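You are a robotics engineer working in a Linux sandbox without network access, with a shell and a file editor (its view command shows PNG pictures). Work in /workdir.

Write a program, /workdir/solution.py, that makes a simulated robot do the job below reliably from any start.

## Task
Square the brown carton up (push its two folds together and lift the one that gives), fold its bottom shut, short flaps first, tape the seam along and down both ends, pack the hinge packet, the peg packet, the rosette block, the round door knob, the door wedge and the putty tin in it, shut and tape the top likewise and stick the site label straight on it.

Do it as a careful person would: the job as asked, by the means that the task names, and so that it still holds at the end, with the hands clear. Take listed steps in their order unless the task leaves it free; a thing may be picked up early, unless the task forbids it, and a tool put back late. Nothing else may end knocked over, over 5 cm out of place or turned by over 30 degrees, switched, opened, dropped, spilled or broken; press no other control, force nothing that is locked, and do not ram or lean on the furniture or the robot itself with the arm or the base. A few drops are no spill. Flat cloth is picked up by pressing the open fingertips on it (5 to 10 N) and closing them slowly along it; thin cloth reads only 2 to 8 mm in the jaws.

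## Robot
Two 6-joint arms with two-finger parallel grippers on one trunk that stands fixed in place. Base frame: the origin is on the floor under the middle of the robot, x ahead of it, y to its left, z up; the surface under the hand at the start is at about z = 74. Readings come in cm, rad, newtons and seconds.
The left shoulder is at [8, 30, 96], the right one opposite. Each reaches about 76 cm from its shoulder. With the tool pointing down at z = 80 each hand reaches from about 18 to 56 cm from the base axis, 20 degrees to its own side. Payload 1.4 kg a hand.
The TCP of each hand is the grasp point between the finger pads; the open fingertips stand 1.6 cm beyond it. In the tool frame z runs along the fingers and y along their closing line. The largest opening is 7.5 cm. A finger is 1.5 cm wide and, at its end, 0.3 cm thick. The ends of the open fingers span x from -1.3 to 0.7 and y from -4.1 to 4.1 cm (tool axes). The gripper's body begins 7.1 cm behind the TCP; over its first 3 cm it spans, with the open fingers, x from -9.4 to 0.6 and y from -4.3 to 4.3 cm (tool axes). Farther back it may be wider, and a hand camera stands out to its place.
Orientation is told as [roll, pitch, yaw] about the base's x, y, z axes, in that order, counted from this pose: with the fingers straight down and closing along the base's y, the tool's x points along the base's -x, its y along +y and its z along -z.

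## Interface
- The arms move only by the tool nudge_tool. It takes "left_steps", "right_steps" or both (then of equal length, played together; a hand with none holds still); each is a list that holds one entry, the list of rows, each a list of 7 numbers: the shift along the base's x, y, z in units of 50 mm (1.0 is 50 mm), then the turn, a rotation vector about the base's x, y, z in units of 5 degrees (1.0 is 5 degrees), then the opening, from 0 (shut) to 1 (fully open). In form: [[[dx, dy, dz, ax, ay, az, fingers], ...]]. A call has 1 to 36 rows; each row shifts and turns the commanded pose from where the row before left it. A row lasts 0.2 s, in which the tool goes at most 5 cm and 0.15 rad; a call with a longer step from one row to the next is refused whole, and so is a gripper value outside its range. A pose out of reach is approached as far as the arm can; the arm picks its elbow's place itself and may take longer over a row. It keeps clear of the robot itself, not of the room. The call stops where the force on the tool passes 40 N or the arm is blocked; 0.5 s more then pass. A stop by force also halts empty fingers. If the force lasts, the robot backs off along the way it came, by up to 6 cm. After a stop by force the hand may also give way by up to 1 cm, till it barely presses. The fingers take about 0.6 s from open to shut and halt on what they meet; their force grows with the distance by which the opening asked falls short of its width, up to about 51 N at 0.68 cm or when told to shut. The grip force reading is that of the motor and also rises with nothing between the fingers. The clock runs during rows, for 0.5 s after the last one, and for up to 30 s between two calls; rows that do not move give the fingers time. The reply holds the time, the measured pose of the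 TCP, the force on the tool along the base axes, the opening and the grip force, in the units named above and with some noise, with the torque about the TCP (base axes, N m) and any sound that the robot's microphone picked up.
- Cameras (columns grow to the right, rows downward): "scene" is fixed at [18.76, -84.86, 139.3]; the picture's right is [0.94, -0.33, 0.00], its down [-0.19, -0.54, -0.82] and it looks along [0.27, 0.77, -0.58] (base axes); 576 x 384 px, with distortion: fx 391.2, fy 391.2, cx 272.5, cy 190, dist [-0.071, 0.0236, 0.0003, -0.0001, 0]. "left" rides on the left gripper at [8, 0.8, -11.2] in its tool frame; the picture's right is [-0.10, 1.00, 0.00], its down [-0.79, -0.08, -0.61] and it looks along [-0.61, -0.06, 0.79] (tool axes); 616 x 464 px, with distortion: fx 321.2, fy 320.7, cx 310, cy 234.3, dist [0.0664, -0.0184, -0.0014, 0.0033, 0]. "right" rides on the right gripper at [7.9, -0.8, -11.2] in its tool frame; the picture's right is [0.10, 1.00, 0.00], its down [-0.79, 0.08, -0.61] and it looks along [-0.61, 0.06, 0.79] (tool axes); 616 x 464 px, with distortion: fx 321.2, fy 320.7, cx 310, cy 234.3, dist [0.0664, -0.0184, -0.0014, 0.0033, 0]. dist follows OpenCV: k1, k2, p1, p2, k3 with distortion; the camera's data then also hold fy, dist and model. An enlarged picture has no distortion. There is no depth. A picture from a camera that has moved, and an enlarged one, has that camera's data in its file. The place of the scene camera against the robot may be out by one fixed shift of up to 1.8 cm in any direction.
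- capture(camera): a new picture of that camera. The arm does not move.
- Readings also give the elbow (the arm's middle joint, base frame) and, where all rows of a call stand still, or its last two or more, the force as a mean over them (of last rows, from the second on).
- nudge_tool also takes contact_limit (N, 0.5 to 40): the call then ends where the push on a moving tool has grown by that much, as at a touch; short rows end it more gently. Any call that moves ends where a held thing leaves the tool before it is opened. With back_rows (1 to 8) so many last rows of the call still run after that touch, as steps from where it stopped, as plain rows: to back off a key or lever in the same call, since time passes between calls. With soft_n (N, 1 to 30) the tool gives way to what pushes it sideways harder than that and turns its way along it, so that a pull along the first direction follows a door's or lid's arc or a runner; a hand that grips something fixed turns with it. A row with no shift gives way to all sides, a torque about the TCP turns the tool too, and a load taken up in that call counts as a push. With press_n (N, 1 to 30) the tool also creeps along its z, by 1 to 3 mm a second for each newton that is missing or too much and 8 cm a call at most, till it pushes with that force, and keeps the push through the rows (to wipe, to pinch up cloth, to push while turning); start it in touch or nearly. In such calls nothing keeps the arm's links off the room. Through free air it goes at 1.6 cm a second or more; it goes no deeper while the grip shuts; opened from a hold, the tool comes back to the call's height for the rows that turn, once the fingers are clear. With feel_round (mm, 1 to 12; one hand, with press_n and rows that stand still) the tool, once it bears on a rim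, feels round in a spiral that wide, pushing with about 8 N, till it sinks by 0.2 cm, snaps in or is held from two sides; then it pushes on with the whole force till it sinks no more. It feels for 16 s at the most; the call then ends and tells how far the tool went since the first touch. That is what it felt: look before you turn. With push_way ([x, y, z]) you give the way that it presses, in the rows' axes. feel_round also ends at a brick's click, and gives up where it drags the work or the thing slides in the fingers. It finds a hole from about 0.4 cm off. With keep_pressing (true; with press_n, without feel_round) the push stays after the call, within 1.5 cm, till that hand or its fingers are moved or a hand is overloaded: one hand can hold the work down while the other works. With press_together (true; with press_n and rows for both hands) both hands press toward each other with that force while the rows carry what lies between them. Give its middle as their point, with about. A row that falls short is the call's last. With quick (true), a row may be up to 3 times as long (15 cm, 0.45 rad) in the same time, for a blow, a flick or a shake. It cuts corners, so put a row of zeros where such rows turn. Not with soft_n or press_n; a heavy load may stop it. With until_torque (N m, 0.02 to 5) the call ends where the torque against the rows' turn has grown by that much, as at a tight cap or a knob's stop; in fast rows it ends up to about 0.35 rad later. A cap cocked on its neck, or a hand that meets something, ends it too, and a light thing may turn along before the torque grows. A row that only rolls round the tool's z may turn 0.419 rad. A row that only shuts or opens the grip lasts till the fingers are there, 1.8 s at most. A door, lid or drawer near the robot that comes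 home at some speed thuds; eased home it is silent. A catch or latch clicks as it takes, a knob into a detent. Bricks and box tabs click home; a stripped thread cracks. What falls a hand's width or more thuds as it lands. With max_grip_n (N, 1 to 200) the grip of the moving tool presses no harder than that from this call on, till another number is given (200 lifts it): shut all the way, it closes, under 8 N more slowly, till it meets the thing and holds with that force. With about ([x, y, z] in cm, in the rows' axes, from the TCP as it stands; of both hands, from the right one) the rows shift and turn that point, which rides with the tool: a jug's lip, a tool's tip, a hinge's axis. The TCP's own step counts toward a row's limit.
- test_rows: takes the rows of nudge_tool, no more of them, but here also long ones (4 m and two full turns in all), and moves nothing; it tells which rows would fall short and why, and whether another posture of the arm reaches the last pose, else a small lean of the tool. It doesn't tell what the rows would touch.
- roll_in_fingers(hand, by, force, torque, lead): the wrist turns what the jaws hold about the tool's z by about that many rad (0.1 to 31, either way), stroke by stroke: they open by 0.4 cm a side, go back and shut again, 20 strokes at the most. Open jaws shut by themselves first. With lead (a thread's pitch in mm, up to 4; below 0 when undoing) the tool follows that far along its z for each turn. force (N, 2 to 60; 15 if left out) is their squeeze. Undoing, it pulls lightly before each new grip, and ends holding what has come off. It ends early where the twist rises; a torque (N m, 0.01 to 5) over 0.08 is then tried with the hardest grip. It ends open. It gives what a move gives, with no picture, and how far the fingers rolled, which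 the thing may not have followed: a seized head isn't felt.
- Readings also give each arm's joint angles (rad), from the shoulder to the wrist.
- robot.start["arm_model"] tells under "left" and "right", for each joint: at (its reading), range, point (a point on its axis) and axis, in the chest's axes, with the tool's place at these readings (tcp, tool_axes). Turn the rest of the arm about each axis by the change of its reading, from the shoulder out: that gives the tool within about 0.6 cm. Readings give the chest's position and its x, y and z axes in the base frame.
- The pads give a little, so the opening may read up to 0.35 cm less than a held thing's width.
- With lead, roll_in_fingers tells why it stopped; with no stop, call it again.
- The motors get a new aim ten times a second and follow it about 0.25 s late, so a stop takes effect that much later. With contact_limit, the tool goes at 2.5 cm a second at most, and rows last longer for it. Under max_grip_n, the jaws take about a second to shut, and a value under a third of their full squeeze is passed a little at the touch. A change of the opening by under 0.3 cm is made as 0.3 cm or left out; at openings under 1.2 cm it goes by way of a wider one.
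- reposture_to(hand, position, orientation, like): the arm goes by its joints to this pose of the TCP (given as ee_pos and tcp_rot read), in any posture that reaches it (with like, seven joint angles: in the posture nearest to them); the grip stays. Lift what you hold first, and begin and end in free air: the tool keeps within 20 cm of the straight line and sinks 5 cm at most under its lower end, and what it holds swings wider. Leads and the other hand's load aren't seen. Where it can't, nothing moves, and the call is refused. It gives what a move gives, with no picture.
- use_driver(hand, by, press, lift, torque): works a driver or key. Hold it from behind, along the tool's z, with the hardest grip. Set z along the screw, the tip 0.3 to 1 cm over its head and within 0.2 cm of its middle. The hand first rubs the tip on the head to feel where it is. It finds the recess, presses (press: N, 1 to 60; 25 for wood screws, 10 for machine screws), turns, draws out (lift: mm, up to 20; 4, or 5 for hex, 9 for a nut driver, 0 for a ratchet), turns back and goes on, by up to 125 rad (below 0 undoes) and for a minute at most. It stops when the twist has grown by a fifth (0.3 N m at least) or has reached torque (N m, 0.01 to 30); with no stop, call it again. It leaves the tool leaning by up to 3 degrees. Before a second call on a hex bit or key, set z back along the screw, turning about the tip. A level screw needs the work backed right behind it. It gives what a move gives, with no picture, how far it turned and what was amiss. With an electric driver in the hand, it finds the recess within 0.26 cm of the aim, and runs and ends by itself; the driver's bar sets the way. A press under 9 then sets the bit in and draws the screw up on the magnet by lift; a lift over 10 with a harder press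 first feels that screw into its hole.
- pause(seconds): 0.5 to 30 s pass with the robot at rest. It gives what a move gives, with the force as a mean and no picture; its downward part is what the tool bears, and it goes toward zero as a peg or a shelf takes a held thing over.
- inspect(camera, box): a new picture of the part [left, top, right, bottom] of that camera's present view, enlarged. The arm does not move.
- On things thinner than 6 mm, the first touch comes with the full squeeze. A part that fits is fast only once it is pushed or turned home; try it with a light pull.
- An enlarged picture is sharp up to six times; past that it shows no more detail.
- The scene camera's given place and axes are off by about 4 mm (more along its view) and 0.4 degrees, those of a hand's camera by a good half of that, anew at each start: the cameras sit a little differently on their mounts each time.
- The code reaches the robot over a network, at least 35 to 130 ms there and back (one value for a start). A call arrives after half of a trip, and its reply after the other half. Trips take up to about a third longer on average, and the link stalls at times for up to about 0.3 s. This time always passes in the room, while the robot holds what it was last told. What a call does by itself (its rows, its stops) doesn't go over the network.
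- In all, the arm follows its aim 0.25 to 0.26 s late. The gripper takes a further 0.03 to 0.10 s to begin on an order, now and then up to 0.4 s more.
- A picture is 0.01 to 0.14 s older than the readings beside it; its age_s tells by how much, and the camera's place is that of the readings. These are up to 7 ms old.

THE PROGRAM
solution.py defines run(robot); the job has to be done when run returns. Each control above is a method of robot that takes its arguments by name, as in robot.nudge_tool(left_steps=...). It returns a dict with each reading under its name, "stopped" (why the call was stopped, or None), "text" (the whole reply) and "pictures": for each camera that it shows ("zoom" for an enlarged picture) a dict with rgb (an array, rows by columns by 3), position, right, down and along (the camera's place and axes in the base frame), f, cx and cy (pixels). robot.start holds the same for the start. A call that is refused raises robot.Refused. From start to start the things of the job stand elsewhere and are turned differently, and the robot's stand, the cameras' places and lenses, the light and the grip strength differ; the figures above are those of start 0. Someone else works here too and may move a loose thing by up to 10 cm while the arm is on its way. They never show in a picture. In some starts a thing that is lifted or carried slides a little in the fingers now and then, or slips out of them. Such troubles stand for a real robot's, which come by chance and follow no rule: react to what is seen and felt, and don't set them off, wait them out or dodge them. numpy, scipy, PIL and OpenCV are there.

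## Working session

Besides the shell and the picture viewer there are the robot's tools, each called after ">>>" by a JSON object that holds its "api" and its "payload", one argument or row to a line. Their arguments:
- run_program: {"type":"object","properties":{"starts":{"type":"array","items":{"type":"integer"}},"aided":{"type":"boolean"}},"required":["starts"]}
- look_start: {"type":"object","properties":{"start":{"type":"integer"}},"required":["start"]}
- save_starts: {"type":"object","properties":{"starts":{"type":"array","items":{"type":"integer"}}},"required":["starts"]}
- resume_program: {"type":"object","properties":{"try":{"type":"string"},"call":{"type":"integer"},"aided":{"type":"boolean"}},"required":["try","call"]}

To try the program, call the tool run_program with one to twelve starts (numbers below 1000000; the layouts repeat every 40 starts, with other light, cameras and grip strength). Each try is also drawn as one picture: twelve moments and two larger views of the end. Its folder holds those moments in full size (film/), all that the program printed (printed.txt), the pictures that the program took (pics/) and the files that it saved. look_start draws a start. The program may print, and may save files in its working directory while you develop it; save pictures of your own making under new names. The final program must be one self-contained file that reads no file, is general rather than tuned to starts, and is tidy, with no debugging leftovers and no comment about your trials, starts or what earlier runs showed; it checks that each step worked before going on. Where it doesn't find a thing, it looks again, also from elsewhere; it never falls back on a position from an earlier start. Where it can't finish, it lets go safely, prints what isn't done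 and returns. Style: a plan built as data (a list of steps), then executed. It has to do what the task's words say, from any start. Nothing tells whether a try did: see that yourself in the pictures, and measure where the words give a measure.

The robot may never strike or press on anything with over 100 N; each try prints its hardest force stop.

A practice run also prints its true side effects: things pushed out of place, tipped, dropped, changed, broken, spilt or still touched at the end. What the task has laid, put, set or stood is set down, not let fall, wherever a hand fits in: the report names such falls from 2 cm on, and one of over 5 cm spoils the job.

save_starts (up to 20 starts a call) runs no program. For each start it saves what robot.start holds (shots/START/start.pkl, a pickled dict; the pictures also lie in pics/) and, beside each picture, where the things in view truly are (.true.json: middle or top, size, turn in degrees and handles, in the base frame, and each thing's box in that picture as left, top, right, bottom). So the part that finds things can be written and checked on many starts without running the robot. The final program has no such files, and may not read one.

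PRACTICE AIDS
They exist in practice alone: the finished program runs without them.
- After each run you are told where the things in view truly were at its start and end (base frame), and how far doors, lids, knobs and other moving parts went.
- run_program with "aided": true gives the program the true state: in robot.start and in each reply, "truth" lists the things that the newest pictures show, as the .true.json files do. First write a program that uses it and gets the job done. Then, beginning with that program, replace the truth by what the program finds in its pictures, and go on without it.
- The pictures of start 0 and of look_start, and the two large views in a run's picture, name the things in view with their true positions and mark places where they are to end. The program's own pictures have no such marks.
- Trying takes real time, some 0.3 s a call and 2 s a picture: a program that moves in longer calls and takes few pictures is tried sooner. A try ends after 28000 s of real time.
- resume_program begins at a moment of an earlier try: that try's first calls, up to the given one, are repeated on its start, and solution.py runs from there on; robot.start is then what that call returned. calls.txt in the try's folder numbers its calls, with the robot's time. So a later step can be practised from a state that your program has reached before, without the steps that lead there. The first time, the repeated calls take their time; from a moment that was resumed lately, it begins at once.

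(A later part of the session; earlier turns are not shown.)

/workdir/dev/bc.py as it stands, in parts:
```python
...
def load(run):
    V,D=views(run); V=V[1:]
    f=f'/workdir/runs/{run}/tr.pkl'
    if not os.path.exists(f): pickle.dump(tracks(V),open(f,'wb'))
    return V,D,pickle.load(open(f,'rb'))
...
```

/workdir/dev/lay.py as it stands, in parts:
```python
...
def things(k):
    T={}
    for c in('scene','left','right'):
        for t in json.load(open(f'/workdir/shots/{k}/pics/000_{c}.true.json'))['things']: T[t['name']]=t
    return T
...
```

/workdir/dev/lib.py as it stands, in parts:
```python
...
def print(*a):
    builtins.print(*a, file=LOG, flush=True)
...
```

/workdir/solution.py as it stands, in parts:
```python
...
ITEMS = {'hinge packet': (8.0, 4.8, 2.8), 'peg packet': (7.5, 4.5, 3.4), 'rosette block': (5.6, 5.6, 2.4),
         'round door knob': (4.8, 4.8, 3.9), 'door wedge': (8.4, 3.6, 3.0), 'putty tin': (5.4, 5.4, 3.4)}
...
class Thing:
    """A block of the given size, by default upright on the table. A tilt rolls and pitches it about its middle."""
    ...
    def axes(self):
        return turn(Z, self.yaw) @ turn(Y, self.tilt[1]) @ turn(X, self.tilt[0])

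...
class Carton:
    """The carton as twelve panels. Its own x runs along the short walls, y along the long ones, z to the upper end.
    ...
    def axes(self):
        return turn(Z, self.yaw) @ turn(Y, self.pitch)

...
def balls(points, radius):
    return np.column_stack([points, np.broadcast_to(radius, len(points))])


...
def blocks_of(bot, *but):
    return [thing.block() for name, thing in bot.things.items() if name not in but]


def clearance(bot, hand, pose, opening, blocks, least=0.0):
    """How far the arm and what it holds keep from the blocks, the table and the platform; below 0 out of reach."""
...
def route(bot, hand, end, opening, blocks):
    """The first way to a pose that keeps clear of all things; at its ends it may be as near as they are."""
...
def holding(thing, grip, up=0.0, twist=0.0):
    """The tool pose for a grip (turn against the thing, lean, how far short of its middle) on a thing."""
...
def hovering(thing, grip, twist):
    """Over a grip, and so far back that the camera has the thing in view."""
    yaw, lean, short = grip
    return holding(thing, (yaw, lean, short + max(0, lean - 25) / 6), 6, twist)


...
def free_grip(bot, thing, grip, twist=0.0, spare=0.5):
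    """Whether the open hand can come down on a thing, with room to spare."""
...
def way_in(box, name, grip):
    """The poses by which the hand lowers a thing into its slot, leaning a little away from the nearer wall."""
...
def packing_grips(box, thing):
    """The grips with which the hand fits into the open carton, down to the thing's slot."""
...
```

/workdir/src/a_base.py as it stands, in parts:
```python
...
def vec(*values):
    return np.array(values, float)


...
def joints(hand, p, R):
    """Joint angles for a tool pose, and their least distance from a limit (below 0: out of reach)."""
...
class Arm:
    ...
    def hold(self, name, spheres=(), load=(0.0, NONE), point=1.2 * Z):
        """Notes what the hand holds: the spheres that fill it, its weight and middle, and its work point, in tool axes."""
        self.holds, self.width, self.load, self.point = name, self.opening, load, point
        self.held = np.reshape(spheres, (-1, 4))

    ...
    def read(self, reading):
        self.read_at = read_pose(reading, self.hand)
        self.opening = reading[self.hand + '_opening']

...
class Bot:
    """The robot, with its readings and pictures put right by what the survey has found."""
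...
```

View /workdir/runs/135_start35/film.png

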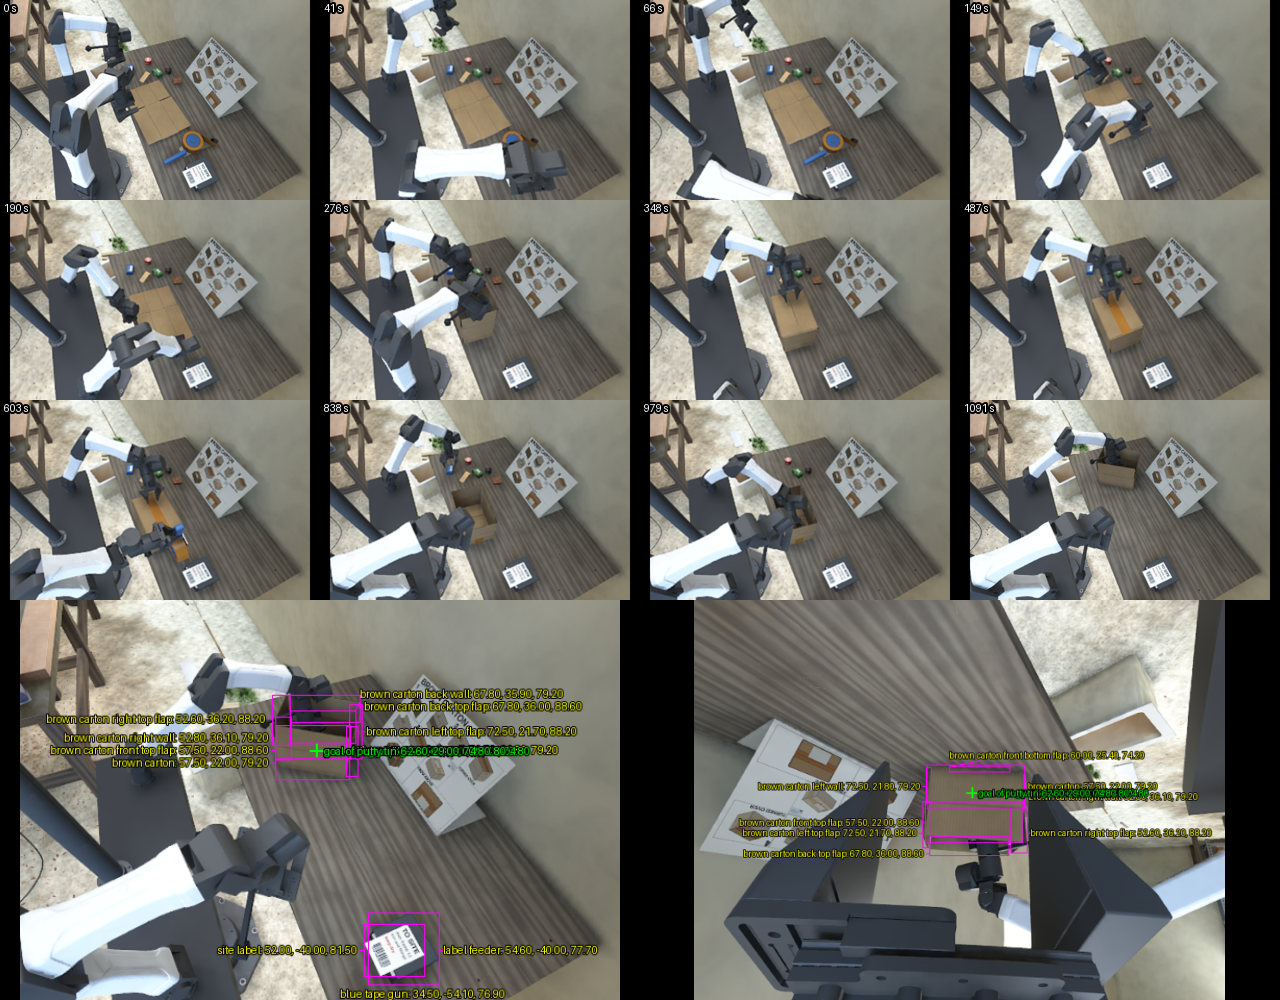

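```bash
cd /workdir; head -5 runs/135_start35/calls.txt; tail -62 runs/135_start35/calls.txt | awk '{printf "%s:%s:%s  ", $1,$2,substr($4,1,5)} END{print ""}'; ls runs/135_start35/pics | grep png | tail -12 | tr '\n' ' '; ls runs/135_start35/film; cat runs/135_start35/printed.txt; echo; sed -n 500,560p runs/135_start31/calls.txt | awk '{printf "%s:%s:%s  ", $1,$2,substr($4,1,5)} END{print ""}';  ls runs/135_start31/pics | grep png | tail -22 | tr '\n' ' '
```

```text
1 3.0 s nudge_tool
2 6.2 s nudge_tool
3 8.8 s pause
4 8.9 s capture
5 8.9 s capture
482:1006.8:nudge  483:1009.4:pause  484:1009.5:captu  485:1010.8:nudge  486:1011.7:nudge  487:1012.9:nudge  488:1014.1:nudge  489:1015.1:nudge  490:1016.3:nudge  491:1017.5:nudge  492:1018.5:nudge  493:1021.9:nudge  494:1023.6:nudge  495:1026.3:nudge  496:1027.3:nudge  497:1028.5:nudge  498:1029.4:nudge  499:1030.8:nudge  500:1032.0:nudge  501:1033.0:nudge  502:1034.0:nudge  503:1035.6:nudge  504:1036.8:nudge  505:1039.2:nudge  506:1041.8:pause  507:1041.9:captu  508:1043.2:nudge  509:1044.2:nudge  510:1045.2:nudge  511:1046.5:nudge  512:1047.4:nudge  513:1048.6:nudge  514:1049.6:nudge  515:1050.6:nudge  516:1053.8:nudge  517:1055.2:nudge  518:1059.9:nudge  519:1061.4:pause  520:1062.6:nudge  521:1063.8:nudge  522:1064.7:nudge  523:1066.1:nudge  524:1067.7:pause  525:1068.9:nudge  526:1070.1:nudge  527:1070.9:nudge  528:1071.8:nudge  529:1073.4:pause  530:1074.6:nudge  531:1075.7:nudge  532:1076.5:nudge  533:1078.3:nudge  534:1079.8:pause  535:1081.0:nudge  536:1082.2:nudge  537:1083.0:nudge  538:1086.0:nudge  539:1086.8:repos  540:1087.6:repos  541:1088.6:nudge  542:1089.6:nudge  543:1090.7:nudge  
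479_right.png 492_left.png 495_left.png 496_right.png 499_left.png 512_left.png 513_right.png 526_left.png 529_left.png 530_right.png 533_left.png 557_left.png 00_0s.png
01_41s.png
02_66s.png
03_149s.png
04_190s.png
05_276s.png
06_348s.png
07_487s.png
08_603s.png
09_838s.png
10_979s.png
11_1091s.png
Trying again to tape the bottom down its other end: the tape does not stick.
Trying again to pack thing 4 of 6: a move was stopped.
Trying again to pack thing 4 of 6: a move was stopped.
Trying again to pack thing 4 of 6: a move was stopped.
Not done: pack thing 4 of 6 (a move was stopped); pack thing 5 of 6; pack thing 6 of 6; fold the top shut and tape its seam; turn the carton round; tape the top down its other end; put the tape gun back; stick the label on; take the hands clear (a move was stopped).

500:1054.5:nudge  501:1055.5:nudge  502:1057.0:nudge  503:1060.4:nudge  504:1063.2:nudge  505:1065.9:pause  506:1066.0:captu  507:1068.4:nudge  508:1071.0:pause  509:1071.0:captu  510:1071.1:captu  511:1077.4:nudge  512:1080.0:pause  513:1080.1:captu  514:1081.3:nudge  515:1082.3:nudge  516:1083.3:nudge  517:1084.4:nudge  518:1085.6:nudge  519:1086.8:nudge  520:1087.8:nudge  521:1090.7:nudge  522:1092.1:nudge  523:1098.8:nudge  524:1101.3:pause  525:1101.4:captu  526:1101.5:captu  527:1106.4:nudge  528:1107.4:nudge  529:1108.3:nudge  530:1109.9:nudge  531:1111.1:nudge  532:1112.0:nudge  533:1113.0:nudge  534:1114.6:nudge  535:1117.9:nudge  536:1120.5:nudge  537:1123.1:pause  538:1123.2:captu  539:1125.6:nudge  540:1128.2:pause  541:1128.2:captu  542:1128.3:captu  543:1135.6:nudge  544:1138.2:pause  545:1138.2:captu  546:1141.6:nudge  547:1142.3:nudge  548:1143.1:nudge  549:1143.9:nudge  550:1144.7:nudge  551:1145.4:nudge  552:1146.2:nudge  553:1147.0:nudge  554:1147.7:nudge  555:1149.3:pause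  556:1150.5:nudge  557:1151.6:nudge  558:1155.0:nudge  559:1155.8:repos  560:1159.2:nudge  
556_left.png 559_left.png 560_right.png 563_left.png 576_left.png 577_right.png 589_left.png 592_left.png 593_right.png 596_left.png 614_left.png 615_right.png 618_left.png 619_right.png 626_left.png 627_right.png 630_left.png 631_right.png 639_left.png 640_right.png 643_left.png 644_right.png 
```

```bash
cd /workdir; sed -n 225,388p src/a_base.py
```

```text
                 for rest in np.arange(count)[::-1] / count]
        poses = stage
    return fine


def rows_of(start, goals):
    return [np.r_[(p - p0) / 5, np.degrees(rotvec(R @ R0.T)) / 5, opening].tolist()
            for (p0, R0, *_), (p, R, opening) in zip([start, *goals], goals)]


class Bot:
    """The robot, with its readings and pictures put right by what the survey has found."""

    def __init__(self, robot):
        self.robot = robot
        self.arm = {h: Arm(h, robot.start) for h in HANDS}
        self.left, self.right = self.arm['left'], self.arm['right']
        self.heard, self.at_rest = '', False
        self.known = {}
        self.things = {}
        self.lost = {}
        self.misgrips = []

    def take(self, reply):
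        for arm in self.arm.values():
            arm.read(reply)
        self.heard += ''.join(re.findall(r'heard:(.*\w)', reply['text']))
        self.at_rest = False
        return reply

    def wait(self, seconds):
        self.take(self.robot.pause(seconds=seconds))
        self.at_rest = seconds >= 2

    def limit_grip(self, hand, newtons):
        arm = self.arm[hand]
        if arm.squeeze != newtons:
            self.take(self.robot.nudge_tool(**{hand + '_steps': [[[0.0] * 6 + [arm.grip]]]}, max_grip_n=newtons))
            arm.squeeze = newtons

    def send(self, goals):
        """Plays (position, axes, opening) goals for each hand.

        Any stop sets the commands of both hands to about their readings. After a harmless one they are taken up again.
        """
        hands, todo, mishaps = list(goals), list(zip(*goals.values())), 0
        while todo:
            arms = [self.arm[h] for h in hands]
            todo = finely([arm.sent for arm in arms], todo)
            size = int(np.ceil(len(todo) / np.ceil(len(todo) / 36)))
            rows = {arm.hand + '_steps': [rows_of(arm.sent, part)] for arm, part in zip(arms, zip(*todo[:size]))}
            reply = self.take(self.robot.nudge_tool(**rows))
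            stop, short = reply['stopped'] or '', 'out of reach' in reply['text']
            cut = re.search(r'row (\d+)', stop or reply['text']) if stop or short else None
            size = min(size, int(cut[1])) if cut else size
            for arm, (p, R, opening) in zip(arms, todo[size - 1]):
                arm.sent, arm.grip = (p, R), opening
                if f'{arm.hand} hand out of reach' in reply['text']:
                    arm.sent, arm.astray = arm.command(arm.angles(), arm.push), True
            if stop:
                still = [arm for arm in self.arm.values() if arm not in arms]
                hands += [arm.hand for arm in still]
                todo = [(*stage, *((*arm.sent, arm.grip) for arm in still)) for stage in todo]
                for arm in self.arm.values():
                    arm.sent, arm.astray = arm.read_at, True
            emptied = [arm for arm in self.arm.values() if arm.has_lost(reply['text'])]
            mishaps += 3 if stop else bool(cut)
            if emptied or mishaps > 8 or stop and not re.search('left the tool|was blocked;', stop):
                for h in hands:
                    self.arm[h].restart()
                for arm in emptied:
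                    self.lose(arm)
                raise Trouble('a move was stopped')
            todo = todo[size - bool(stop):]
            if len(todo) == 1 and '(right hand): the arm was blocked' in stop and self.right.load[0]:
                last = dict(zip(hands, todo[0]))
                self.set_command(self.right, *last['right'][:2])
                hands, todo = ['left'], [(last['left'],)]

    def set_command(self, arm, p, R):
        """Commands a pose near the present one outright, also where a load makes the arm trail it by far."""
        with suppress(self.robot.Refused):
            angles = Rotation.from_matrix(R @ DOWN).as_euler('xyz')
            self.take(self.robot.reposture_to(hand=arm.hand, position=p.tolist(), orientation=angles.tolist()))
            arm.sent, arm.astray = (p, R), False

    def lose(self, arm):
        """Notes where a thing has slipped out of a hand."""
        name, (p, R) = arm.holds, arm.pose()
        self.lost[name] = p + R @ arm.load[1]
        arm.hold(None)
        raise Trouble(f'the {name} has slipped from the fingers')

    def move(self, left=None, right=None, step=3.0, turn_step=0.11, rest=0, settle=0):
        """Straight legs through waypoints (position, axes, opening, push); None keeps a value."""
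        ways = {h: way for h, way in zip(HANDS, (left, right)) if way is not None}
        goals = {h: [] for h in ways}
        now = {h: (*self.arm[h].aim, self.arm[h].grip, self.arm[h].push) for h in ways}
        q = {h: joints(h, *self.arm[h].aim)[0] for h in ways}
        for k in range(max(len(way) for way in ways.values())):
            given = {h: (*(way[k] if k < len(way) else ()), *[None] * 4) for h, way in ways.items()}
            to = {h: [old if new is None else new for old, new in zip(now[h], given[h])] for h in ways}
            legs = {h: (to[h][0] - now[h][0], rotvec(to[h][1] @ now[h][1].T), to[h][3] - now[h][3]) for h in ways}
            count = max(int(max(norm(shift) / step, norm(angle) / turn_step, norm(push) / 2.5) - 1e-6) + 1
                        for shift, angle, push in legs.values())
            for h, (shift, angle, push) in legs.items():
                arm = self.arm[h]
                for share in np.arange(1, count + 1) / count:
                    ahead = self.solve(h, now[h][0] + shift * share, spin(angle * share) @ now[h][1])
                    arm.way = np.clip(arm.way + (ahead - q[h]) / 0.002, -1, 1)
                    q[h] = ahead
                    goals[h].append((*arm.command(ahead, now[h][3] + push * share), to[h][2]))
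            now = to
        for h in ways:
            goals[h] += goals[h][-1:] * rest
            self.arm[h].aim, self.arm[h].push = tuple(now[h][:2]), now[h][3]
        self.send(goals)
        for _ in range(settle):
            self.settle(ways)

    def regain(self):
        """In free air: gives a hand whose command is no longer known exactly a new one."""
        for arm in self.arm.values():
            if (arm.astray or norm(arm.pose()[0] - arm.aim[0]) > 3) and not norm(arm.push):
                self.set_command(arm, *arm.sent)

    def solve(self, hand, p, R):
        q, margin = joints(hand, p, R)
        require(margin > -0.2, f'the {hand} hand cannot reach {np.round(p)}')
        return q

    def settle(self, hands):
        """Takes out what friction has left between the aim and the readings."""
        goals = {}
        for h in hands:
            arm = self.arm[h]
            p, R = arm.pose()
            if norm(p - arm.aim[0]) > 0.12 or norm(rotvec(R @ arm.aim[1].T)) > 0.02:
                q = joints(h, *arm.aim)[0]
                gap = np.clip(q - arm.angles(), -0.05, 0.05)
                off = np.abs(gap) > 0.0015
                arm.bias = arm.bias + off * gap * np.where(gap * arm.way > 0, 0.9, 0.4)
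                arm.way = np.where(off, np.sign(gap), arm.way)
                goals[h] = [(*arm.command(q, arm.push), arm.grip)] * 2
        if goals:
            self.send(goals)

    def feel_down(self, *hands):
        """Lowers hands that are nearly in touch till they bear lightly on what lies under them."""
        for _ in range(3):
            aims = {h: level(self.arm[h].aim[0], min(self.arm[h].aim[0][2], self.arm[h].pose()[0][2])) for h in hands}
            self.move(**{h: [(p, None, None, -3 * Z)] for h, p in aims.items()}, step=0.4, rest=1)

    def go(self, hand, *way, **options):
        self.move(**{hand: way}, **options)

    def both(self, way_of, **options):
        self.move(*(way_of(h) for h in HANDS), **options)

    def look(self, hand):
        """A picture from a hand at rest; after a move, its camera comes to rest later than its readings do."""
        if not self.at_rest:
            self.wait(2)
        return View(hand, self.robot.capture(camera=hand)['pictures'][hand], self.arm)
```

```bash
cd /workdir; cat src/c_room.py | sed -n 95,289p
```

```text
    def but(self, **changes):
        return Carton(**{**vars(self), **changes})

    @property
    def axes(self):
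        return turn(Z, self.yaw) @ turn(Y, self.pitch)

    @property
    def centre(self):
        return self.place + Z * (CARD / 2 - (self.own_panels() @ self.axes[2]).min())

    def own_panels(self):
        short = vec(cos(self.skew), sin(self.skew), 0)
        walls = [(s * LONG * Y, short, SHORT, s * np.cross(short, Z), WALL - 0.2) for s in (1, -1)]
        walls += [(s * SHORT * short, Y, LONG, -s * X, WALL + 0.15) for s in (-1, 1)]
        walls = [(mid - inward * CARD / 2, along, half, inward, hinge) for mid, along, half, inward, hinge in walls]
        panels = [[mid + along * half * i + Z * hinge * j for i, j in ((-1, -1), (1, -1), (1, 1), (-1, 1))]
                  for mid, along, half, _, hinge in walls]
        for end, angles in ((Z, self.upper), (-Z, self.lower)):
            for (mid, along, half, inward, hinge), angle in zip(walls, angles):
                flap = FLAP * (end * cos(angle) + inward * sin(angle))
                panels.append([mid + end * hinge + along * (half - 0.3) * i + flap * j
                               for i, j in ((-1, 0), (1, 0), (1, 1), (-1, 1))])
        return np.array(panels)

    def panels(self):
        return self.centre + self.own_panels() @ self.axes.T

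    def varied(self, change):
        return self.but(place=self.place + vec(*change[:2], 0), yaw=self.yaw + change[2],
                        skew=max(-88.0, self.skew + change[3]), upper=np.minimum(self.upper + change[4:8], [170, 170, 91, 91]))

    def shape(self):
        panels = self.panels()
        normals = np.cross(panels[:, 1] - panels[:, 0], panels[:, 3] - panels[:, 0])[:, None]
        faces = np.vstack([panels + side * normals / norm(normals)[..., None] for side in (CARD / 2, -CARD / 2)])
        return faces, np.stack([faces, np.roll(faces, -1, 1)], 2).reshape(-1, 2, 3), np.array(['card'] * 24)

    def block(self):
        corners = (self.panels().reshape(-1, 3) - self.place) @ turn(Z, self.yaw)
        low, high = corners.min(0) - CARD / 2, corners.max(0) + CARD / 2
        return Thing(high - low, self.place + turn(Z, self.yaw) @ (low + high) / 2, self.yaw)


PLATFORM = Thing((29, 91, 10.2), (2.5, 0), foot=76)
TABLE_TOP = Thing((200, 200, 4), (50, 0), foot=TABLE - 4)
FINGER = np.array([(0.4, -1.3), (-0.4, -1.3), (0.3, 0), (-1.5, 0), (0.1, 1.3), (-2.6, 1.3), (-0.2, 2.6), (-3.9, 2.6),
                   (-0.4, 4.2), (-3, 4.2), (-5.7, 4.2), (-8.3, 5.2)])
PALM = np.array([(x, y, -7, 1.8) for x in (-1, -4.4, -7.8) for y in (-2.7, 0, 2.7)]
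                + [(-4.4, 0, z, 3.1) for z in (-10.5, -13.5, -16.6)]
                + [(8, 0, -11.2, 1.8), (5, 0, -11, 0.8), (2, 0, -11, 0.8)])


def line(a, b, count):
    return np.linspace(a, b, count)


def balls(points, radius):
    return np.column_stack([points, np.broadcast_to(radius, len(points))])


def moved(spheres, p, R):
    return balls(p + spheres[:, :3] @ R.T, spheres[:, 3])


def body(hand, q, opening):
    """Spheres (centre and radius) that fill an arm with its hand."""
    p, R, points, axes = chain(hand, q)
    radius = 0.3 + 0.15 * (FINGER[:, 1] + 1.3)
    fingers = [np.column_stack([FINGER[:, 0], s * (opening / 2 + radius - 0.15), -FINGER[:, 1], radius]) for s in (1, -1)]
    motor = SIDE[hand] * axes[4] * 7.2
    return np.vstack([moved(np.vstack([*fingers, PALM]), p, R), balls(line(points[4], points[4] + motor, 3), 3.1),
                      balls(line(points[3], points[3] + motor, 2), 3.3), balls(line(points[3], points[2], 7), 4.3),
                      balls(line(points[2], points[1], 6), 5.0)])


def gap(a, b):
    return (cdist(a[:, :3], b[:, :3]) - a[:, 3:] - b[:, 3]).min()


def room(spheres, blocks):
    return min((block.distance(spheres[:, :3]) - spheres[:, 3]).min() for block in blocks)


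class Limb:
    """The other arm, as something to keep clear of."""

    def __init__(self, arm):
        self.spheres = np.vstack([body(arm.hand, joints(arm.hand, *arm.aim)[0], 7.5 * arm.grip), moved(arm.held, *arm.aim)])

    def distance(self, points):
        return (cdist(points, self.spheres[:, :3]) - self.spheres[:, 3]).min(1)


def blocks_of(bot, *but):
    return [thing.block() for name, thing in bot.things.items() if name not in but]


def clearance(bot, hand, pose, opening, blocks, least=0.0):
    """How far the arm and what it holds keep from the blocks, the table and the platform; below 0 out of reach."""
    q, margin = joints(hand, *pose)
    if margin < least:
        return 30 * margin - 5
    spheres = body(hand, q, opening)
    plain = room(spheres[:-3], [PLATFORM])
    spheres = np.vstack([spheres, moved(bot.arm[hand].held, *pose)])
    return min(plain, room(spheres, blocks or [PLATFORM]), (spheres[:, 2] - spheres[:, 3]).min() - TABLE + 1.5)


def ways_between(hand, start, end):
    """Ways from pose to pose: through the joints, then over rising heights, then by postures off to the side."""
    for height in (0, 86, 92, 98, 104, 110):
        rise, fall = ([(q, R) for q in line(p, level(p, max(p[2], height)), int(max(height - p[2], 0) / 3) + 1)]
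                      for p, R in (start, end))
        rise, fall = ([part[0]] + [pose for pose in part[1:] if joints(hand, *pose)[1] > 0] for part in (rise, fall))
        yield rise[1:] + swing(hand, rise[-1], fall[-1]) + fall[-2::-1]
    chance, ends = np.random.default_rng(0), np.array([joints(hand, *pose)[0] for pose in (start, end)])
    for spread in line(0.15, 0.5, 120):
        q = chance.dirichlet((1, 1)) @ ends + spread * chance.normal(size=6)
        by = chain(hand, np.clip(q, LIMITS[:, 0] + 0.1, LIMITS[:, 1] - 0.1))[:2]
        yield swing(hand, start, by) + swing(hand, by, end)


def route(bot, hand, end, opening, blocks):
    """The first way to a pose that keeps clear of all things; at its ends it may be as near as they are."""
    start = bot.arm[hand].aim
    width = 7.5 * max(opening, bot.arm[hand].grip)
    least = min(0.01, reach(hand, (start, end))) - 0.01
    ends = [(pose[0], clearance(bot, hand, pose, width, blocks, least)) for pose in (start, end)]
    best = (-np.inf, None)
    for way in ways_between(hand, start, end):
        spare = np.inf
        for pose in way:
            asked = min(2.5, *(free - 0.3 + 0.25 * norm(pose[0] - p) for p, free in ends))
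            spare = min(spare, clearance(bot, hand, pose, width, blocks, least) - asked)
            if spare < best[0]:
                break
        if spare > best[0] + 0.2 or spare >= 0:
            best = spare, way
        if spare >= 0:
            break
    require(best[0] > -3, f'no free way for the {hand} hand')
    return [(*pose, opening) for pose in best[1]]


def travel(bot, **goals):
    """Takes hands through free air to (position, axes, opening); one after the other where they would meet."""
    def least_gap(stages):
        at = {h: bot.arm[h].aim for h in HANDS}
        gaps = []
        for stage in stages:
            for k in range(max(map(len, stage.values()))):
                at.update({h: way[min(k, len(way) - 1)][:2] for h, way in stage.items()})
                gaps.append(gap(*(body(h, joints(h, *at[h])[0], 7.5) for h in HANDS)))
        return min(min(gaps), 3.0)

    for arm in [bot.arm[h] for h in HANDS if h not in goals and not norm(bot.arm[h].push) and not bot.arm[h].holds]:
        if any(room(body(h, joints(h, *goal[:2])[0], 7.5), [Limb(arm)]) < 2 for h, goal in goals.items()):
            goals[arm.hand] = *posture(arm.hand, ASIDE), 1
    for h in goals:
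        bot.arm[h].bias = np.clip(bot.arm[h].bias, -USUAL_BIAS, USUAL_BIAS)
    blocks = blocks_of(bot) + [Limb(bot.arm[h]) for h in HANDS if h not in goals]
    ways = {h: route(bot, h, goal[:2], goal[2], blocks) for h, goal in goals.items()}
    singly = [{h: way} for h, way in ways.items()]
    stages = max(([ways], singly, singly[::-1]), key=least_gap)
    if len(goals) == 2 and least_gap(stages) < 1:
        for hand, other, goal in (('right', bot.left, (*posture('right', ASIDE), goals['right'][2])),
                                  ('left', bot.right, goals['left']), ('right', bot.left, goals['right'])):
            bot.go(hand, *route(bot, hand, goal[:2], goal[2], blocks + [Limb(other)]), step=4.5, turn_step=0.14)
    else:
        for stage in stages:
            bot.move(**stage, step=4.5, turn_step=0.14)
    bot.regain()


def eyeing(target, bearing, slope, distance):
    """The tool pose whose camera sees a point beside the fingers, looking along a bearing and down a slope."""
    out = -turn(Z, bearing) @ X
    R = end_on(out, 90 - slope - 20)
    return target + distance * (out * cos(slope) + Z * sin(slope)) - R @ vec(8, 0, -11.2), R


def end_on(out, lean):
    """Tool axes for a hand that leans toward `out` and closes across it, with its camera on that side."""
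    return frame(-Z * cos(lean) - out * sin(lean), np.cross(out, Z))


def against(edge, way, R, depth):
    """The TCP at which shut fingers, pushing along `way` with their tips `depth` below a level edge, touch it."""
    h = np.linspace(-1.6, 4.6, 63)
    back = np.interp(h, [-1.6, 0, 2.5, 3.8, 4.6], [-0.6, -2, -4.5, -6.5, -9.4])
    rims = np.vstack([np.column_stack([x, s * (0.79 + 0.305 * h), -h]) for x in (back, 0.59 - 0.07 * h) for s in (1, -1)])
    rims = rims @ R.T
    height, along = rims[:, 2].min() + depth, np.cross(Z, way)
    return edge - Z * height - way * (rims[rims[:, 2] <= height] @ way).max() - along * (1.2 * R[:, 2] @ along)
```

```bash
cd /workdir; python3 - <<'E'
import cv2,json,numpy as np
fs=['135_start35/pics/526_left','135_start35/pics/529_left','135_start35/pics/530_right','135_start35/pics/533_left','135_start35/pics/557_left','135_start31/pics/592_left','135_start31/pics/596_left','135_start31/pics/614_left','135_start31/pics/618_left']
ims=[]
for f in fs:
    im=cv2.resize(cv2.imread('runs/'+f+'.png')[::-1,::-1],(462,348)).copy(); j=json.load(open('runs/'+f+'.json'))
    print(f,np.round(j['position'],1),np.round(j['along'],2),np.round(j['right'],2))
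    cv2.putText(im,f[9:],(4,20),0,.6,(0,255,255),2); ims.append(im)
cv2.imwrite('tmp/m.png',np.vstack([np.hstack(ims[i:i+3]) for i in (0,3,6)]))
E
cat dev/dry.py | head -80; sed -n 175,249p src/d_see.py
```

```text
135_start35/pics/526_left [ 32.3  15.2 106.9] [ 0.42 -0.81 -0.42] [0.9  0.43 0.06]
135_start35/pics/529_left [ 25.7  26.9 108.2] [ 0.44 -0.87 -0.22] [0.9  0.43 0.12]
135_start35/pics/530_right [ 22.4 -33.4 108.3] [ 0.53  0.76 -0.38] [-0.82  0.58  0.01]
135_start35/pics/533_left [57.4 45.  88.1] [ 0.45 -0.85 -0.29] [0.89 0.4  0.2 ]
135_start35/pics/557_left [46.3 31.9 91.7] [ 0.84 -0.06 -0.54] [0.08 1.   0.01]
135_start31/pics/592_left [ 18.7  29.8 108.2] [ 0.52 -0.79 -0.31] [0.84 0.55 0.02]
135_start31/pics/596_left [20.9 44.5 93. ] [ 0.26 -0.56 -0.79] [0.92 0.39 0.02]
135_start31/pics/614_left [ 17.8  30.3 108.2] [ 0.52 -0.79 -0.32] [0.84 0.54 0.04]
135_start31/pics/618_left [ 17.7  30.2 108.3] [ 0.52 -0.79 -0.32] [0.84 0.54 0.04]
"""dry run: python3 dev/dry.py exp.py layouts... -> reach margins and gaps per step"""
import sys,glob,pickle,json,os,numpy as np
os.makedirs('/workdir/tmp/dry',exist_ok=True); exp=os.path.abspath(sys.argv[1]); os.chdir('/workdir/tmp/dry')
W=[]
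def DRY(b,hand,p,R=None,opening=None):
    if hand is None:
        if W:
            m=min(W,key=lambda w:w[0]); g=min(W,key=lambda w:w[1]); c=min(W,key=lambda w:w[2][0]); out=[]
            if m[0]<-.005: out.append(f'margin {m[0]:.2f} {m[3][0]} {m[4].round()} q={np.degrees(m[5]).round()} L{m[6]}')
            if g[1]<0.5: out.append(f'arms {g[1]:.1f} L{g[6]}')
            if c[2][0]<0.7: out.append(f'{c[2][1]} {c[2][0]:.1f} {c[3][0]} {c[4].round()} L{c[6]}')
            if out: print(f'  {K} {p}:',' | '.join(out))
        W.clear(); b.known['target']=None; return
    q,mg=joints(hand,p,R); B=body(hand,q,7.5*opening); AT[hand]=B; o='left' if hand=='right' else 'right'
    H=np.vstack([B,moved(b.arm[hand].held,p,R)]); f=sys._getframe()
    while f.f_code.co_name in('DRY','solve','move','go','both'): f=f.f_back
    cl=[(room(B[:-3],[PLATFORM]),'platform')]+[(room(H,[t.block()]),n) for n,t in b.things.items() if n!='carton' and not (n==b.known.get('target'))]
    W.append((mg,gap(B,AT[o]) if o in AT else 9,min(cl),hand,p,q,f'{f.f_code.co_name}:{f.f_lineno-f.f_code.co_firstlineno}'+(f'<{f.f_back.f_code.co_name}' if f.f_code.co_name=='travel' else '')))
AT={}
exec(''.join(open(f).read() for f in sorted(glob.glob('/workdir/src/*.py'))+['/workdir/dev/aid.py','/workdir/dev/truth.py',exp]))
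LAY=pickle.load(open('/workdir/tmp/layouts.pkl','rb'))
def lay(k):
    """k>=100: layout k%100 with the carton turned and shifted at random, items kept off it"""
    T,e=LAY[k%100]
    if k<100: return T,e
    r=np.random.default_rng(k); T={n:dict(t) for n,t in T.items()}; c=T['brown carton']; m0=vec(*c['centre'])+8.5*turn(Z,c['yaw'])@X
    for _ in range(999):
        yaw=r.uniform(-40,40); m=m0+vec(*r.uniform(-5,5,2),0); flat=Thing((27,41,5),m,yaw)
        if not(e[0]+14<m[0]<56) or -10>m[1] or m[1]<T['site label']['centre'][1]+43: continue
        g=T.get('blue tape gun')
        if g and room(moved(GUN,vec(*g['centre']),turn(Z,g['yaw'])),[flat])<0.3: continue
        c['yaw']=yaw-90; c['centre']=m-8.5*turn(Z,yaw-90)@X; break
    for n in ITEMS:
        for _ in range(999):
            p=vec(*T[n]['centre'])
            if flat.distance(p)>max(ITEMS[n])/2+1 and all(norm(p-vec(*T[o]['centre']))>8 for o in ITEMS if o!=n) and p[0]>e[0]+4 and p[0]<73 and p[1]<e[2]-5: break
            T[n]['centre']=vec(r.uniform(25,70),r.uniform(m[1],m[1]+50),p[2]); T[n]['yaw']=r.uniform(-180,180)
    return T,e
class Fake:
    Refused=Exception
    def __init__(s,k):
        s.start=pickle.load(open(f'/workdir/shots/{k%100}/start.pkl','rb')); s.r={k:v for k,v in s.start.items() if k!='pictures'}; s.r.update(text='',stopped=None); T={}
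        T=dict(lay(K)[0])
        if 'label feeder' not in T:
            l=T['site label']; T['label feeder']=dict(l,name='label feeder',centre=vec(*l['centre'])+2.6*turn(Z,l['yaw']+90)@X)
        if 'blue tape gun' not in T: T['blue tape gun']=dict(name='blue tape gun',centre=[T['brown carton']['centre'][0]+3,T['brown carton']['centre'][1]-39,76.9],yaw=0,foot_top_z=[74])
        s.start['truth']=list(T.values()); s.pose={h:read_pose(s.r,h) for h in HANDS}
    def nudge_tool(s,**k):
        for h in HANDS:
            for row in k.get(h+'_steps',[[]])[0]:
                p,R=s.pose[h]; s.pose[h]=(p+5*vec(*row[:3]),spin(np.radians(5*vec(*row[3:6])))@R); s.r[h+'_opening']=max(row[6]*7.5,.27)
            s.r[h+'_ee_pos']=s.pose[h][0]; s.r[h+'_tcp_rot']=Rotation.from_matrix(s.pose[h][1]@DOWN).as_euler('xyz')
        s.r['t']+=.5+.2*max(len(k.get(h+'_steps',[[]])[0]) for h in HANDS); return dict(s.r)
    def pause(s,seconds): s.r['t']+=seconds; return dict(s.r)
_n=note
def note(*a):
    pass
def calibrate(b): to_posture(b,REST)
def require(c,m,k=0):
    if not c and any(w in m for w in ('free way','no room','reach','drag')): print('  ',K,'REQ',m,sys._getframe(1).f_lineno,sys._getframe(3).f_code.co_name,sys._getframe(3).f_lineno)
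def refit(b,*a,**k): b.known['last views']=[]; return True
def sight_roller(b): return True
_lift=lift
def lift(b,t,p,R,ok): b.left.opening=t.size[1]; _lift(b,t,p,R,True)
def sight_label(b,e,s): return e,b.things['carton']
def taped(*a): return 1
def in_carton(*a): return True
_cut=cut_tape
def cut_tape(b):
    b.go('right',rolling(b,14.6,1.5,10),rolling(b,14.6,-3,10)); b.heard='snap'; _cut(b)
PLAN=[(a,[(c,cut_tape if s is _cut else globals()[s.__name__],*r) for c,s,*r in st]) for a,st in PLAN]
Arm.has_lost=lambda *a:False
def roller_at(b):
    box,(p,R)=b.things['carton'],b.right.aim; r=(p+R@b.right.point-box.centre)@box.axes-(WALL+CARD)*Z; b.heard='rip rip'
    return r+3*Y*(0<r[2]<2 and r[1]<-13)
def take_stock(bot):
    T=bot.robot.truth; c=T['brown carton']
    bot.things['carton']=Carton(vec(*c['centre'])+8.5*turn(Z,c['yaw'])@X,c['yaw']+90,-90,-88)
    for n in SIZES:
        t=true_thing(T,n)
            bearing, slope, distance = -55 * SIDE[h], 38, 47
        else:
            bearing, slope, distance = heading(target - vec(6, 30 * SIDE[h], 0)), 60, 36
        bearing, slope, distance = bearing + aside, slope + steeper, distance - nearer
        options = [(eyeing(target, bearing + 15 * i, slope + 10 * j, distance + 6 * k), i * i + j * j + k * k)
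                   for i in range(-2, 3) for j in range(-2, 3) for k in (-1, 0, 1, 2)]
        options.sort(key=lambda option: option[1] + 200 * max(0, 0.1 - joints(h, *option[0])[1]))
        goals[h] = (*max(options[:30], key=lambda option: min(3, clearance(bot, h, option[0], 7.5, blocks)))[0], bot.arm[h].idle())
    travel(bot, **goals)
    return [bot.look(h) for h in hands]


def find(bot, name, *bends, hands=HANDS):
    """Finds a thing anew: from where it is best seen, then from other sides, then by a search."""
    views = []
    for aside in (0, 25, -25):
        views += watch(bot, name, hands, aside)
        if refit(bot, name, views, bends):
            return bot.things[name]
    if name == 'carton':
        box, before = bot.things[name], bot.known['carton before']
        mishaps = [before, box.but(pitch=-90 - box.pitch), *(box.but(yaw=box.yaw + angle) for angle in (45, 90, -45))]
        found = any(refit(bot, name, views, bends, guess, 0.03) for guess in mishaps)
    else:
        found = search(bot, name, hands, 17)
    require(found or refit(bot, name, views[:len(hands)], bends, least=FAINT), f'the {name} is not found')
    return bot.things[name]


def search(bot, name, hands, within):
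    """Looks for a thing round about where it last was. True if it is found."""
    views, last = [], bot.things[name]
    for shift in (0, -12):
        views += look_round(bot, hands, shift)
        bot.things[name], merit = Survey(views, True).seek(name, others_than(bot, name), bot.known['edges'], last.centre, within)
        seen(bot, name, bot.things[name], merit, views)
        if merit > FAINT and make_out(bot, name) if name in ITEMS else merit > 0:
            return True
        bot.things[name] = last
    return False


def make_out(bot, name):
    """Looks closely whether a thing is upright or has fallen over; what the fingers have felt counts too. True if it is there."""
    def merit_in_each(thing):
        return np.mean([best_fit([thing], [view], [0.6, 0.6, 3], others)[1] for view in views])

    views, others = [view for aside in (35, -35, 0) for view in watch(bot, name, ['left'], aside, 10)], others_than(bot, name)
    ways = [best_fit(guesses(name, bot.things[name].centre), views, [2, 2, 25], others)[0] for guesses in (upright, on_its_side)]
    thing, merit = max(((thing, merit_in_each(thing)) for thing in ways),
                       key=lambda found: found[1] - 0.05 * bot.misgrips.count((name, found[0].fallen)))
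    note('   ways', name, [round(merit_in_each(way), 3) for way in ways], 'truth', bot.robot.truth.get(name)); seen(bot, name, thing, merit, views)
    if merit > 0:
        bot.things[name] = thing
    return merit > 0


def alike(before, after, period):
    return norm(after.centre - before.centre) < 1.5 and abs(wrap(after.yaw - before.yaw, period or 1)) < 12


def approach(bot, name, plan, refine=True):
    """Takes the hands to where the plan has them hover, and looks once more; follows a thing that has been moved."""
    period = 360 if name in ITEMS and bot.things[name].fallen else TURNS.get(name, 360)
    for _ in range(4):
        before, hover = bot.things[name], plan()[0]
        travel(bot, **hover)
        if not refit(bot, name, [bot.look(h) for h in hover]) or not alike(before, bot.things[name], period):
            find(bot, name, hands=list(hover))
            travel(bot, **plan()[0])
        elif not refine:
            bot.things[name] = before
        if alike(before, bot.things[name], period):
            return plan()
    raise Trouble(f'the {name} does not stay in one place')
```

View /workdir/tmp/m.png

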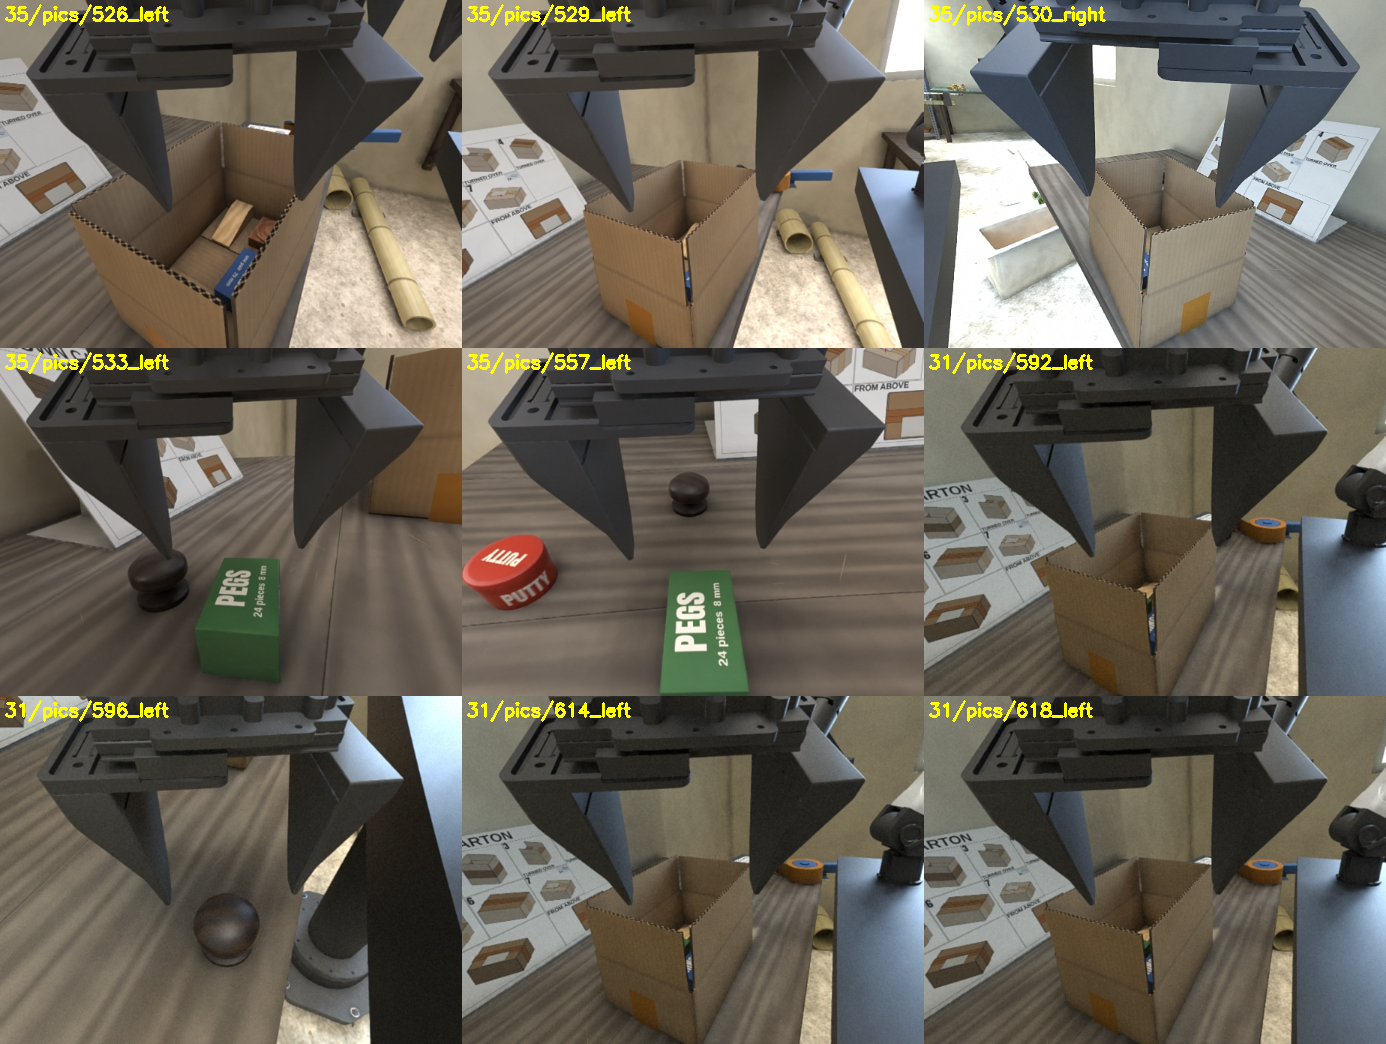

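```bash
cd /workdir; cat dev/x19.py; sed -n 106,160p src/a_base.py; sed -n 196,226p src/a_base.py; cat > tmp/t35.py <<'E'
import pickle,numpy as np
np.set_printoptions(precision=1,suppress=True,linewidth=160)
exec(open('/workdir/solution.py').read())
class R0: start=pickle.load(open('/workdir/shots/0/start.pkl','rb'))
bot=Bot(R0); bot.known['edges']=(24,-70,70)
box=Carton(vec(41,0,0),0,lower=[90]*4)
bot.things=dict(carton=box,**{'peg packet':Thing(ITEMS['peg packet'],(55,30.8),-3,name='peg packet'),'round door knob':Thing(ITEMS['round door knob'],(71.3,30.9),0,name='round door knob'),'putty tin':Thing(ITEMS['putty tin'],(61.4,46),0,name='putty tin')})
t=bot.things['peg packet']
G=[g for g in packing_grips(box,t) if free_grip(bot,t,g)]; print(G[:5])
g=G[0]; p,R=holding(t,g); print('cam at hover',hovering(t,g,0)[0]+R@vec(8,.8,-11.2))
ends=[(t.centre+t.axes@X*e*(t.size[0]-t.size[1])/2-p)@R for e in(-1,1)]
bot.left.hold(t.name,balls(ends,t.size[1]/2)); del bot.things[t.name]; bot.left.aim=(p+6*Z,R); bot.left.grip=0
way=way_in(box,t.name,g)[0]
for q in route(bot,'left',way[0],0,blocks_of(bot)): print(q[0],round(clearance(bot,'left',q[:2],0,blocks_of(bot),-1),1),np.degrees(joints('left',*q[:2])[0]).round(),round(joints('left',*q[:2])[1],2))
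E
python3 tmp/t35.py
```

```text
def run(robot): dev_play(robot, PLAN, 4)
STIFFNESS = vec(80, 80, 80, 11, 10, 10)
SLACK = vec(0.007, 0.020, 0.017, 0.017, 0.013, 0.013)
USUAL_BIAS = vec(0.010, 0.015, 0.015, 0.050, 0.020, 0.040)
WRIST = vec(4.4, 0, 16.63)
FULL_GRIP, GENTLE_GRIP = 200, 30


def chain(hand, q):
    """Tool position and axes, and each joint's point and axis, at the joint angles q."""
    s = SIDE[hand]
    axes = [-s * Z, Y, Y, Y, s * X, s * Z]
    links = [vec(6, 30 * s, 96), 2 * X, 26.4 * Z, vec(24.5, 0, 6.0), -7.4 * Z, NONE]
    p, R, points, ways = NONE, np.eye(3), [], []
    for link, axis, angle in zip(links, axes, q - vec(0, 0, 1, 1, 1, 0) * np.pi / 2):
        p = p + R @ link
        points.append(p)
        ways.append(R @ axis)
        R = R @ spin(axis * angle)
    R = R @ DOWN
    return p + R @ WRIST, R, np.array(points), np.array(ways)


def joints(hand, p, R):
    """Joint angles for a tool pose, and their least distance from a limit (below 0: out of reach)."""
    s = SIDE[hand]
    w = p - R @ WRIST - vec(6, 30 * s, 96)
    azimuth = np.arctan2(w[1], w[0])
    L = spin(-azimuth * Z) @ R
    side = np.arcsin(np.clip(L[1, 2], -1, 1))
    pitch = (np.arctan2(-L[2, 2], L[0, 2]) + 2.0) % (2 * np.pi) - 2.0
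    M = (spin((pitch - np.pi / 2) * Y) @ spin(side * X)).T @ L @ DOWN
    r, h = np.hypot(w[0], w[1]) - 2 - 7.4 * np.cos(pitch), w[2] + 7.4 * np.sin(pitch)
    d, upper, lower = np.hypot(r, h), 26.4, np.hypot(24.5, 6.0)
    bend = np.arccos(np.clip((d * d - upper ** 2 - lower ** 2) / (2 * upper * lower), -1, 1))
    shoulder = np.arctan2(r, h) - np.arctan2(lower * np.sin(bend), upper + lower * np.cos(bend))
    elbow = bend + np.arctan2(6.0, 24.5)
    q = vec(-s * azimuth, shoulder, elbow, pitch - shoulder - elbow + np.pi / 2, np.pi / 2 + s * side,
            s * np.arctan2(M[1, 0], M[0, 0]))
    return q, min(np.min(q - LIMITS[:, 0]), np.min(LIMITS[:, 1] - q), (upper + lower - d) / 5)


def read_pose(reading, hand):
    return np.array(reading[hand + '_ee_pos']), rpy(*np.degrees(reading[hand + '_tcp_rot']))


class Arm:
    """One arm: where it is meant to be, and the command that brings its soft joints there."""

    def __init__(self, hand, reading):
        self.hand = hand
        self.offset, self.mount, self.table = np.zeros(6), np.zeros(6), None
        self.grip = min(1.0, reading[hand + '_opening'] / 7.5)
        self.read(reading)
        self.sent, self.astray, self.squeeze = self.read_at, False, FULL_GRIP
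        self.restart()
    def command(self, q, push):
        """The pose to ask for; where a joint meets its limit, the others keep the work point in place."""
        torque = self.levers(q, self.point) @ push + self.levers(q, self.load[1])[:, 2] * self.load[0]
        wish = q - self.offset + SLACK * self.way + self.bias + torque / STIFFNESS
        held = np.clip(wish, LIMITS[:, 0], LIMITS[:, 1])
        if np.any(held != wish):
            levers = self.levers(q, self.point).T
            held[:3] += np.linalg.lstsq(levers[:, :3], levers @ (wish - held), rcond=0.08)[0]
        return chain(self.hand, held)[:2]


def swing(hand, start, end, lift=0.0):
    """Waypoints from one pose to another, evenly through the joints."""
    q0, q1 = joints(hand, *start)[0], joints(hand, *end)[0]
    count = int(np.abs(q1 - q0).max() / 0.12) + 1
    way = []
    for share in np.arange(1, count + 1) / count:
        p, R = chain(hand, q0 + (q1 - q0) * share)[:2]
        way.append((p + Z * lift * np.sin(np.pi * share), R))
    return way


def finely(poses, stages):
    """The stages, with as many between them as keep every row within the robot's longest step."""
    fine = []
    for stage in stages:
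        steps = [(p - p0, rotvec(R @ R0.T)) for (p0, R0, *_), (p, R, _) in zip(poses, stage)]
        count = max(int(max(norm(shift) / 4.9, norm(angle) / 0.147)) + 1 for shift, angle in steps)
        fine += [[(p - shift * rest, spin(-angle * rest) @ R, opening) for (p, R, opening), (shift, angle) in zip(stage, steps)]
                 for rest in np.arange(count)[::-1] / count]
        poses = stage
[(0, 10, np.float64(-1.9500000000000002))]
cam at hover [47.1 32.  91.8]
[58.2 26.9 85.5] 10.0 [  4.  61.  41.  63.  89. -10.] 0.3
[59.  22.8 89. ] 9.0 [  8.  57.  41.  62.  88. -16.] 0.3
[59.3 18.7 92.6] 7.7 [ 13.  53.  41.  61.  87. -22.] 0.3
[59.  14.5 96.4] 6.3 [ 17.  49.  41.  59.  86. -28.] 0.3
[ 58.2  10.3 100.3] 6.6 [ 22.  45.  41.  58.  86. -34.] 0.3
[ 56.9   6.3 104.3] 9.0 [ 26.  41.  41.  57.  85. -40.] 0.3
[ 54.1   4.2 102.7] 6.6 [ 30.  39.  47.  57.  88. -41.] 0.44
[ 51.2   2.6 101.2] 4.6 [ 35.  37.  53.  57.  90. -42.] 0.54
[48.2  1.3 99.8] 3.4 [ 39.  35.  59.  56.  93. -44.] 0.54
[45.1  0.4 98.5] 2.3 [ 43.  32.  65.  56.  96. -45.] 0.55
[42.  -0.1 97.2] 1.3 [ 47.  30.  71.  56.  99. -47.] 0.55
```

```bash
cd /workdir; cat > solution.py <<'E'
def run(robot):
    print(robot.start['text'][:1500])
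    for c in ('scene','left','right'):
        r=robot.capture(camera=c)
        for t in r.get('truth') or []:
            if t['name'] in ('peg packet','brown carton inside') or 'top flap' in t['name']: print(c,t['name'],t.get('centre'),t.get('yaw'),t.get('now'))
E
```

```text
(no output)
```

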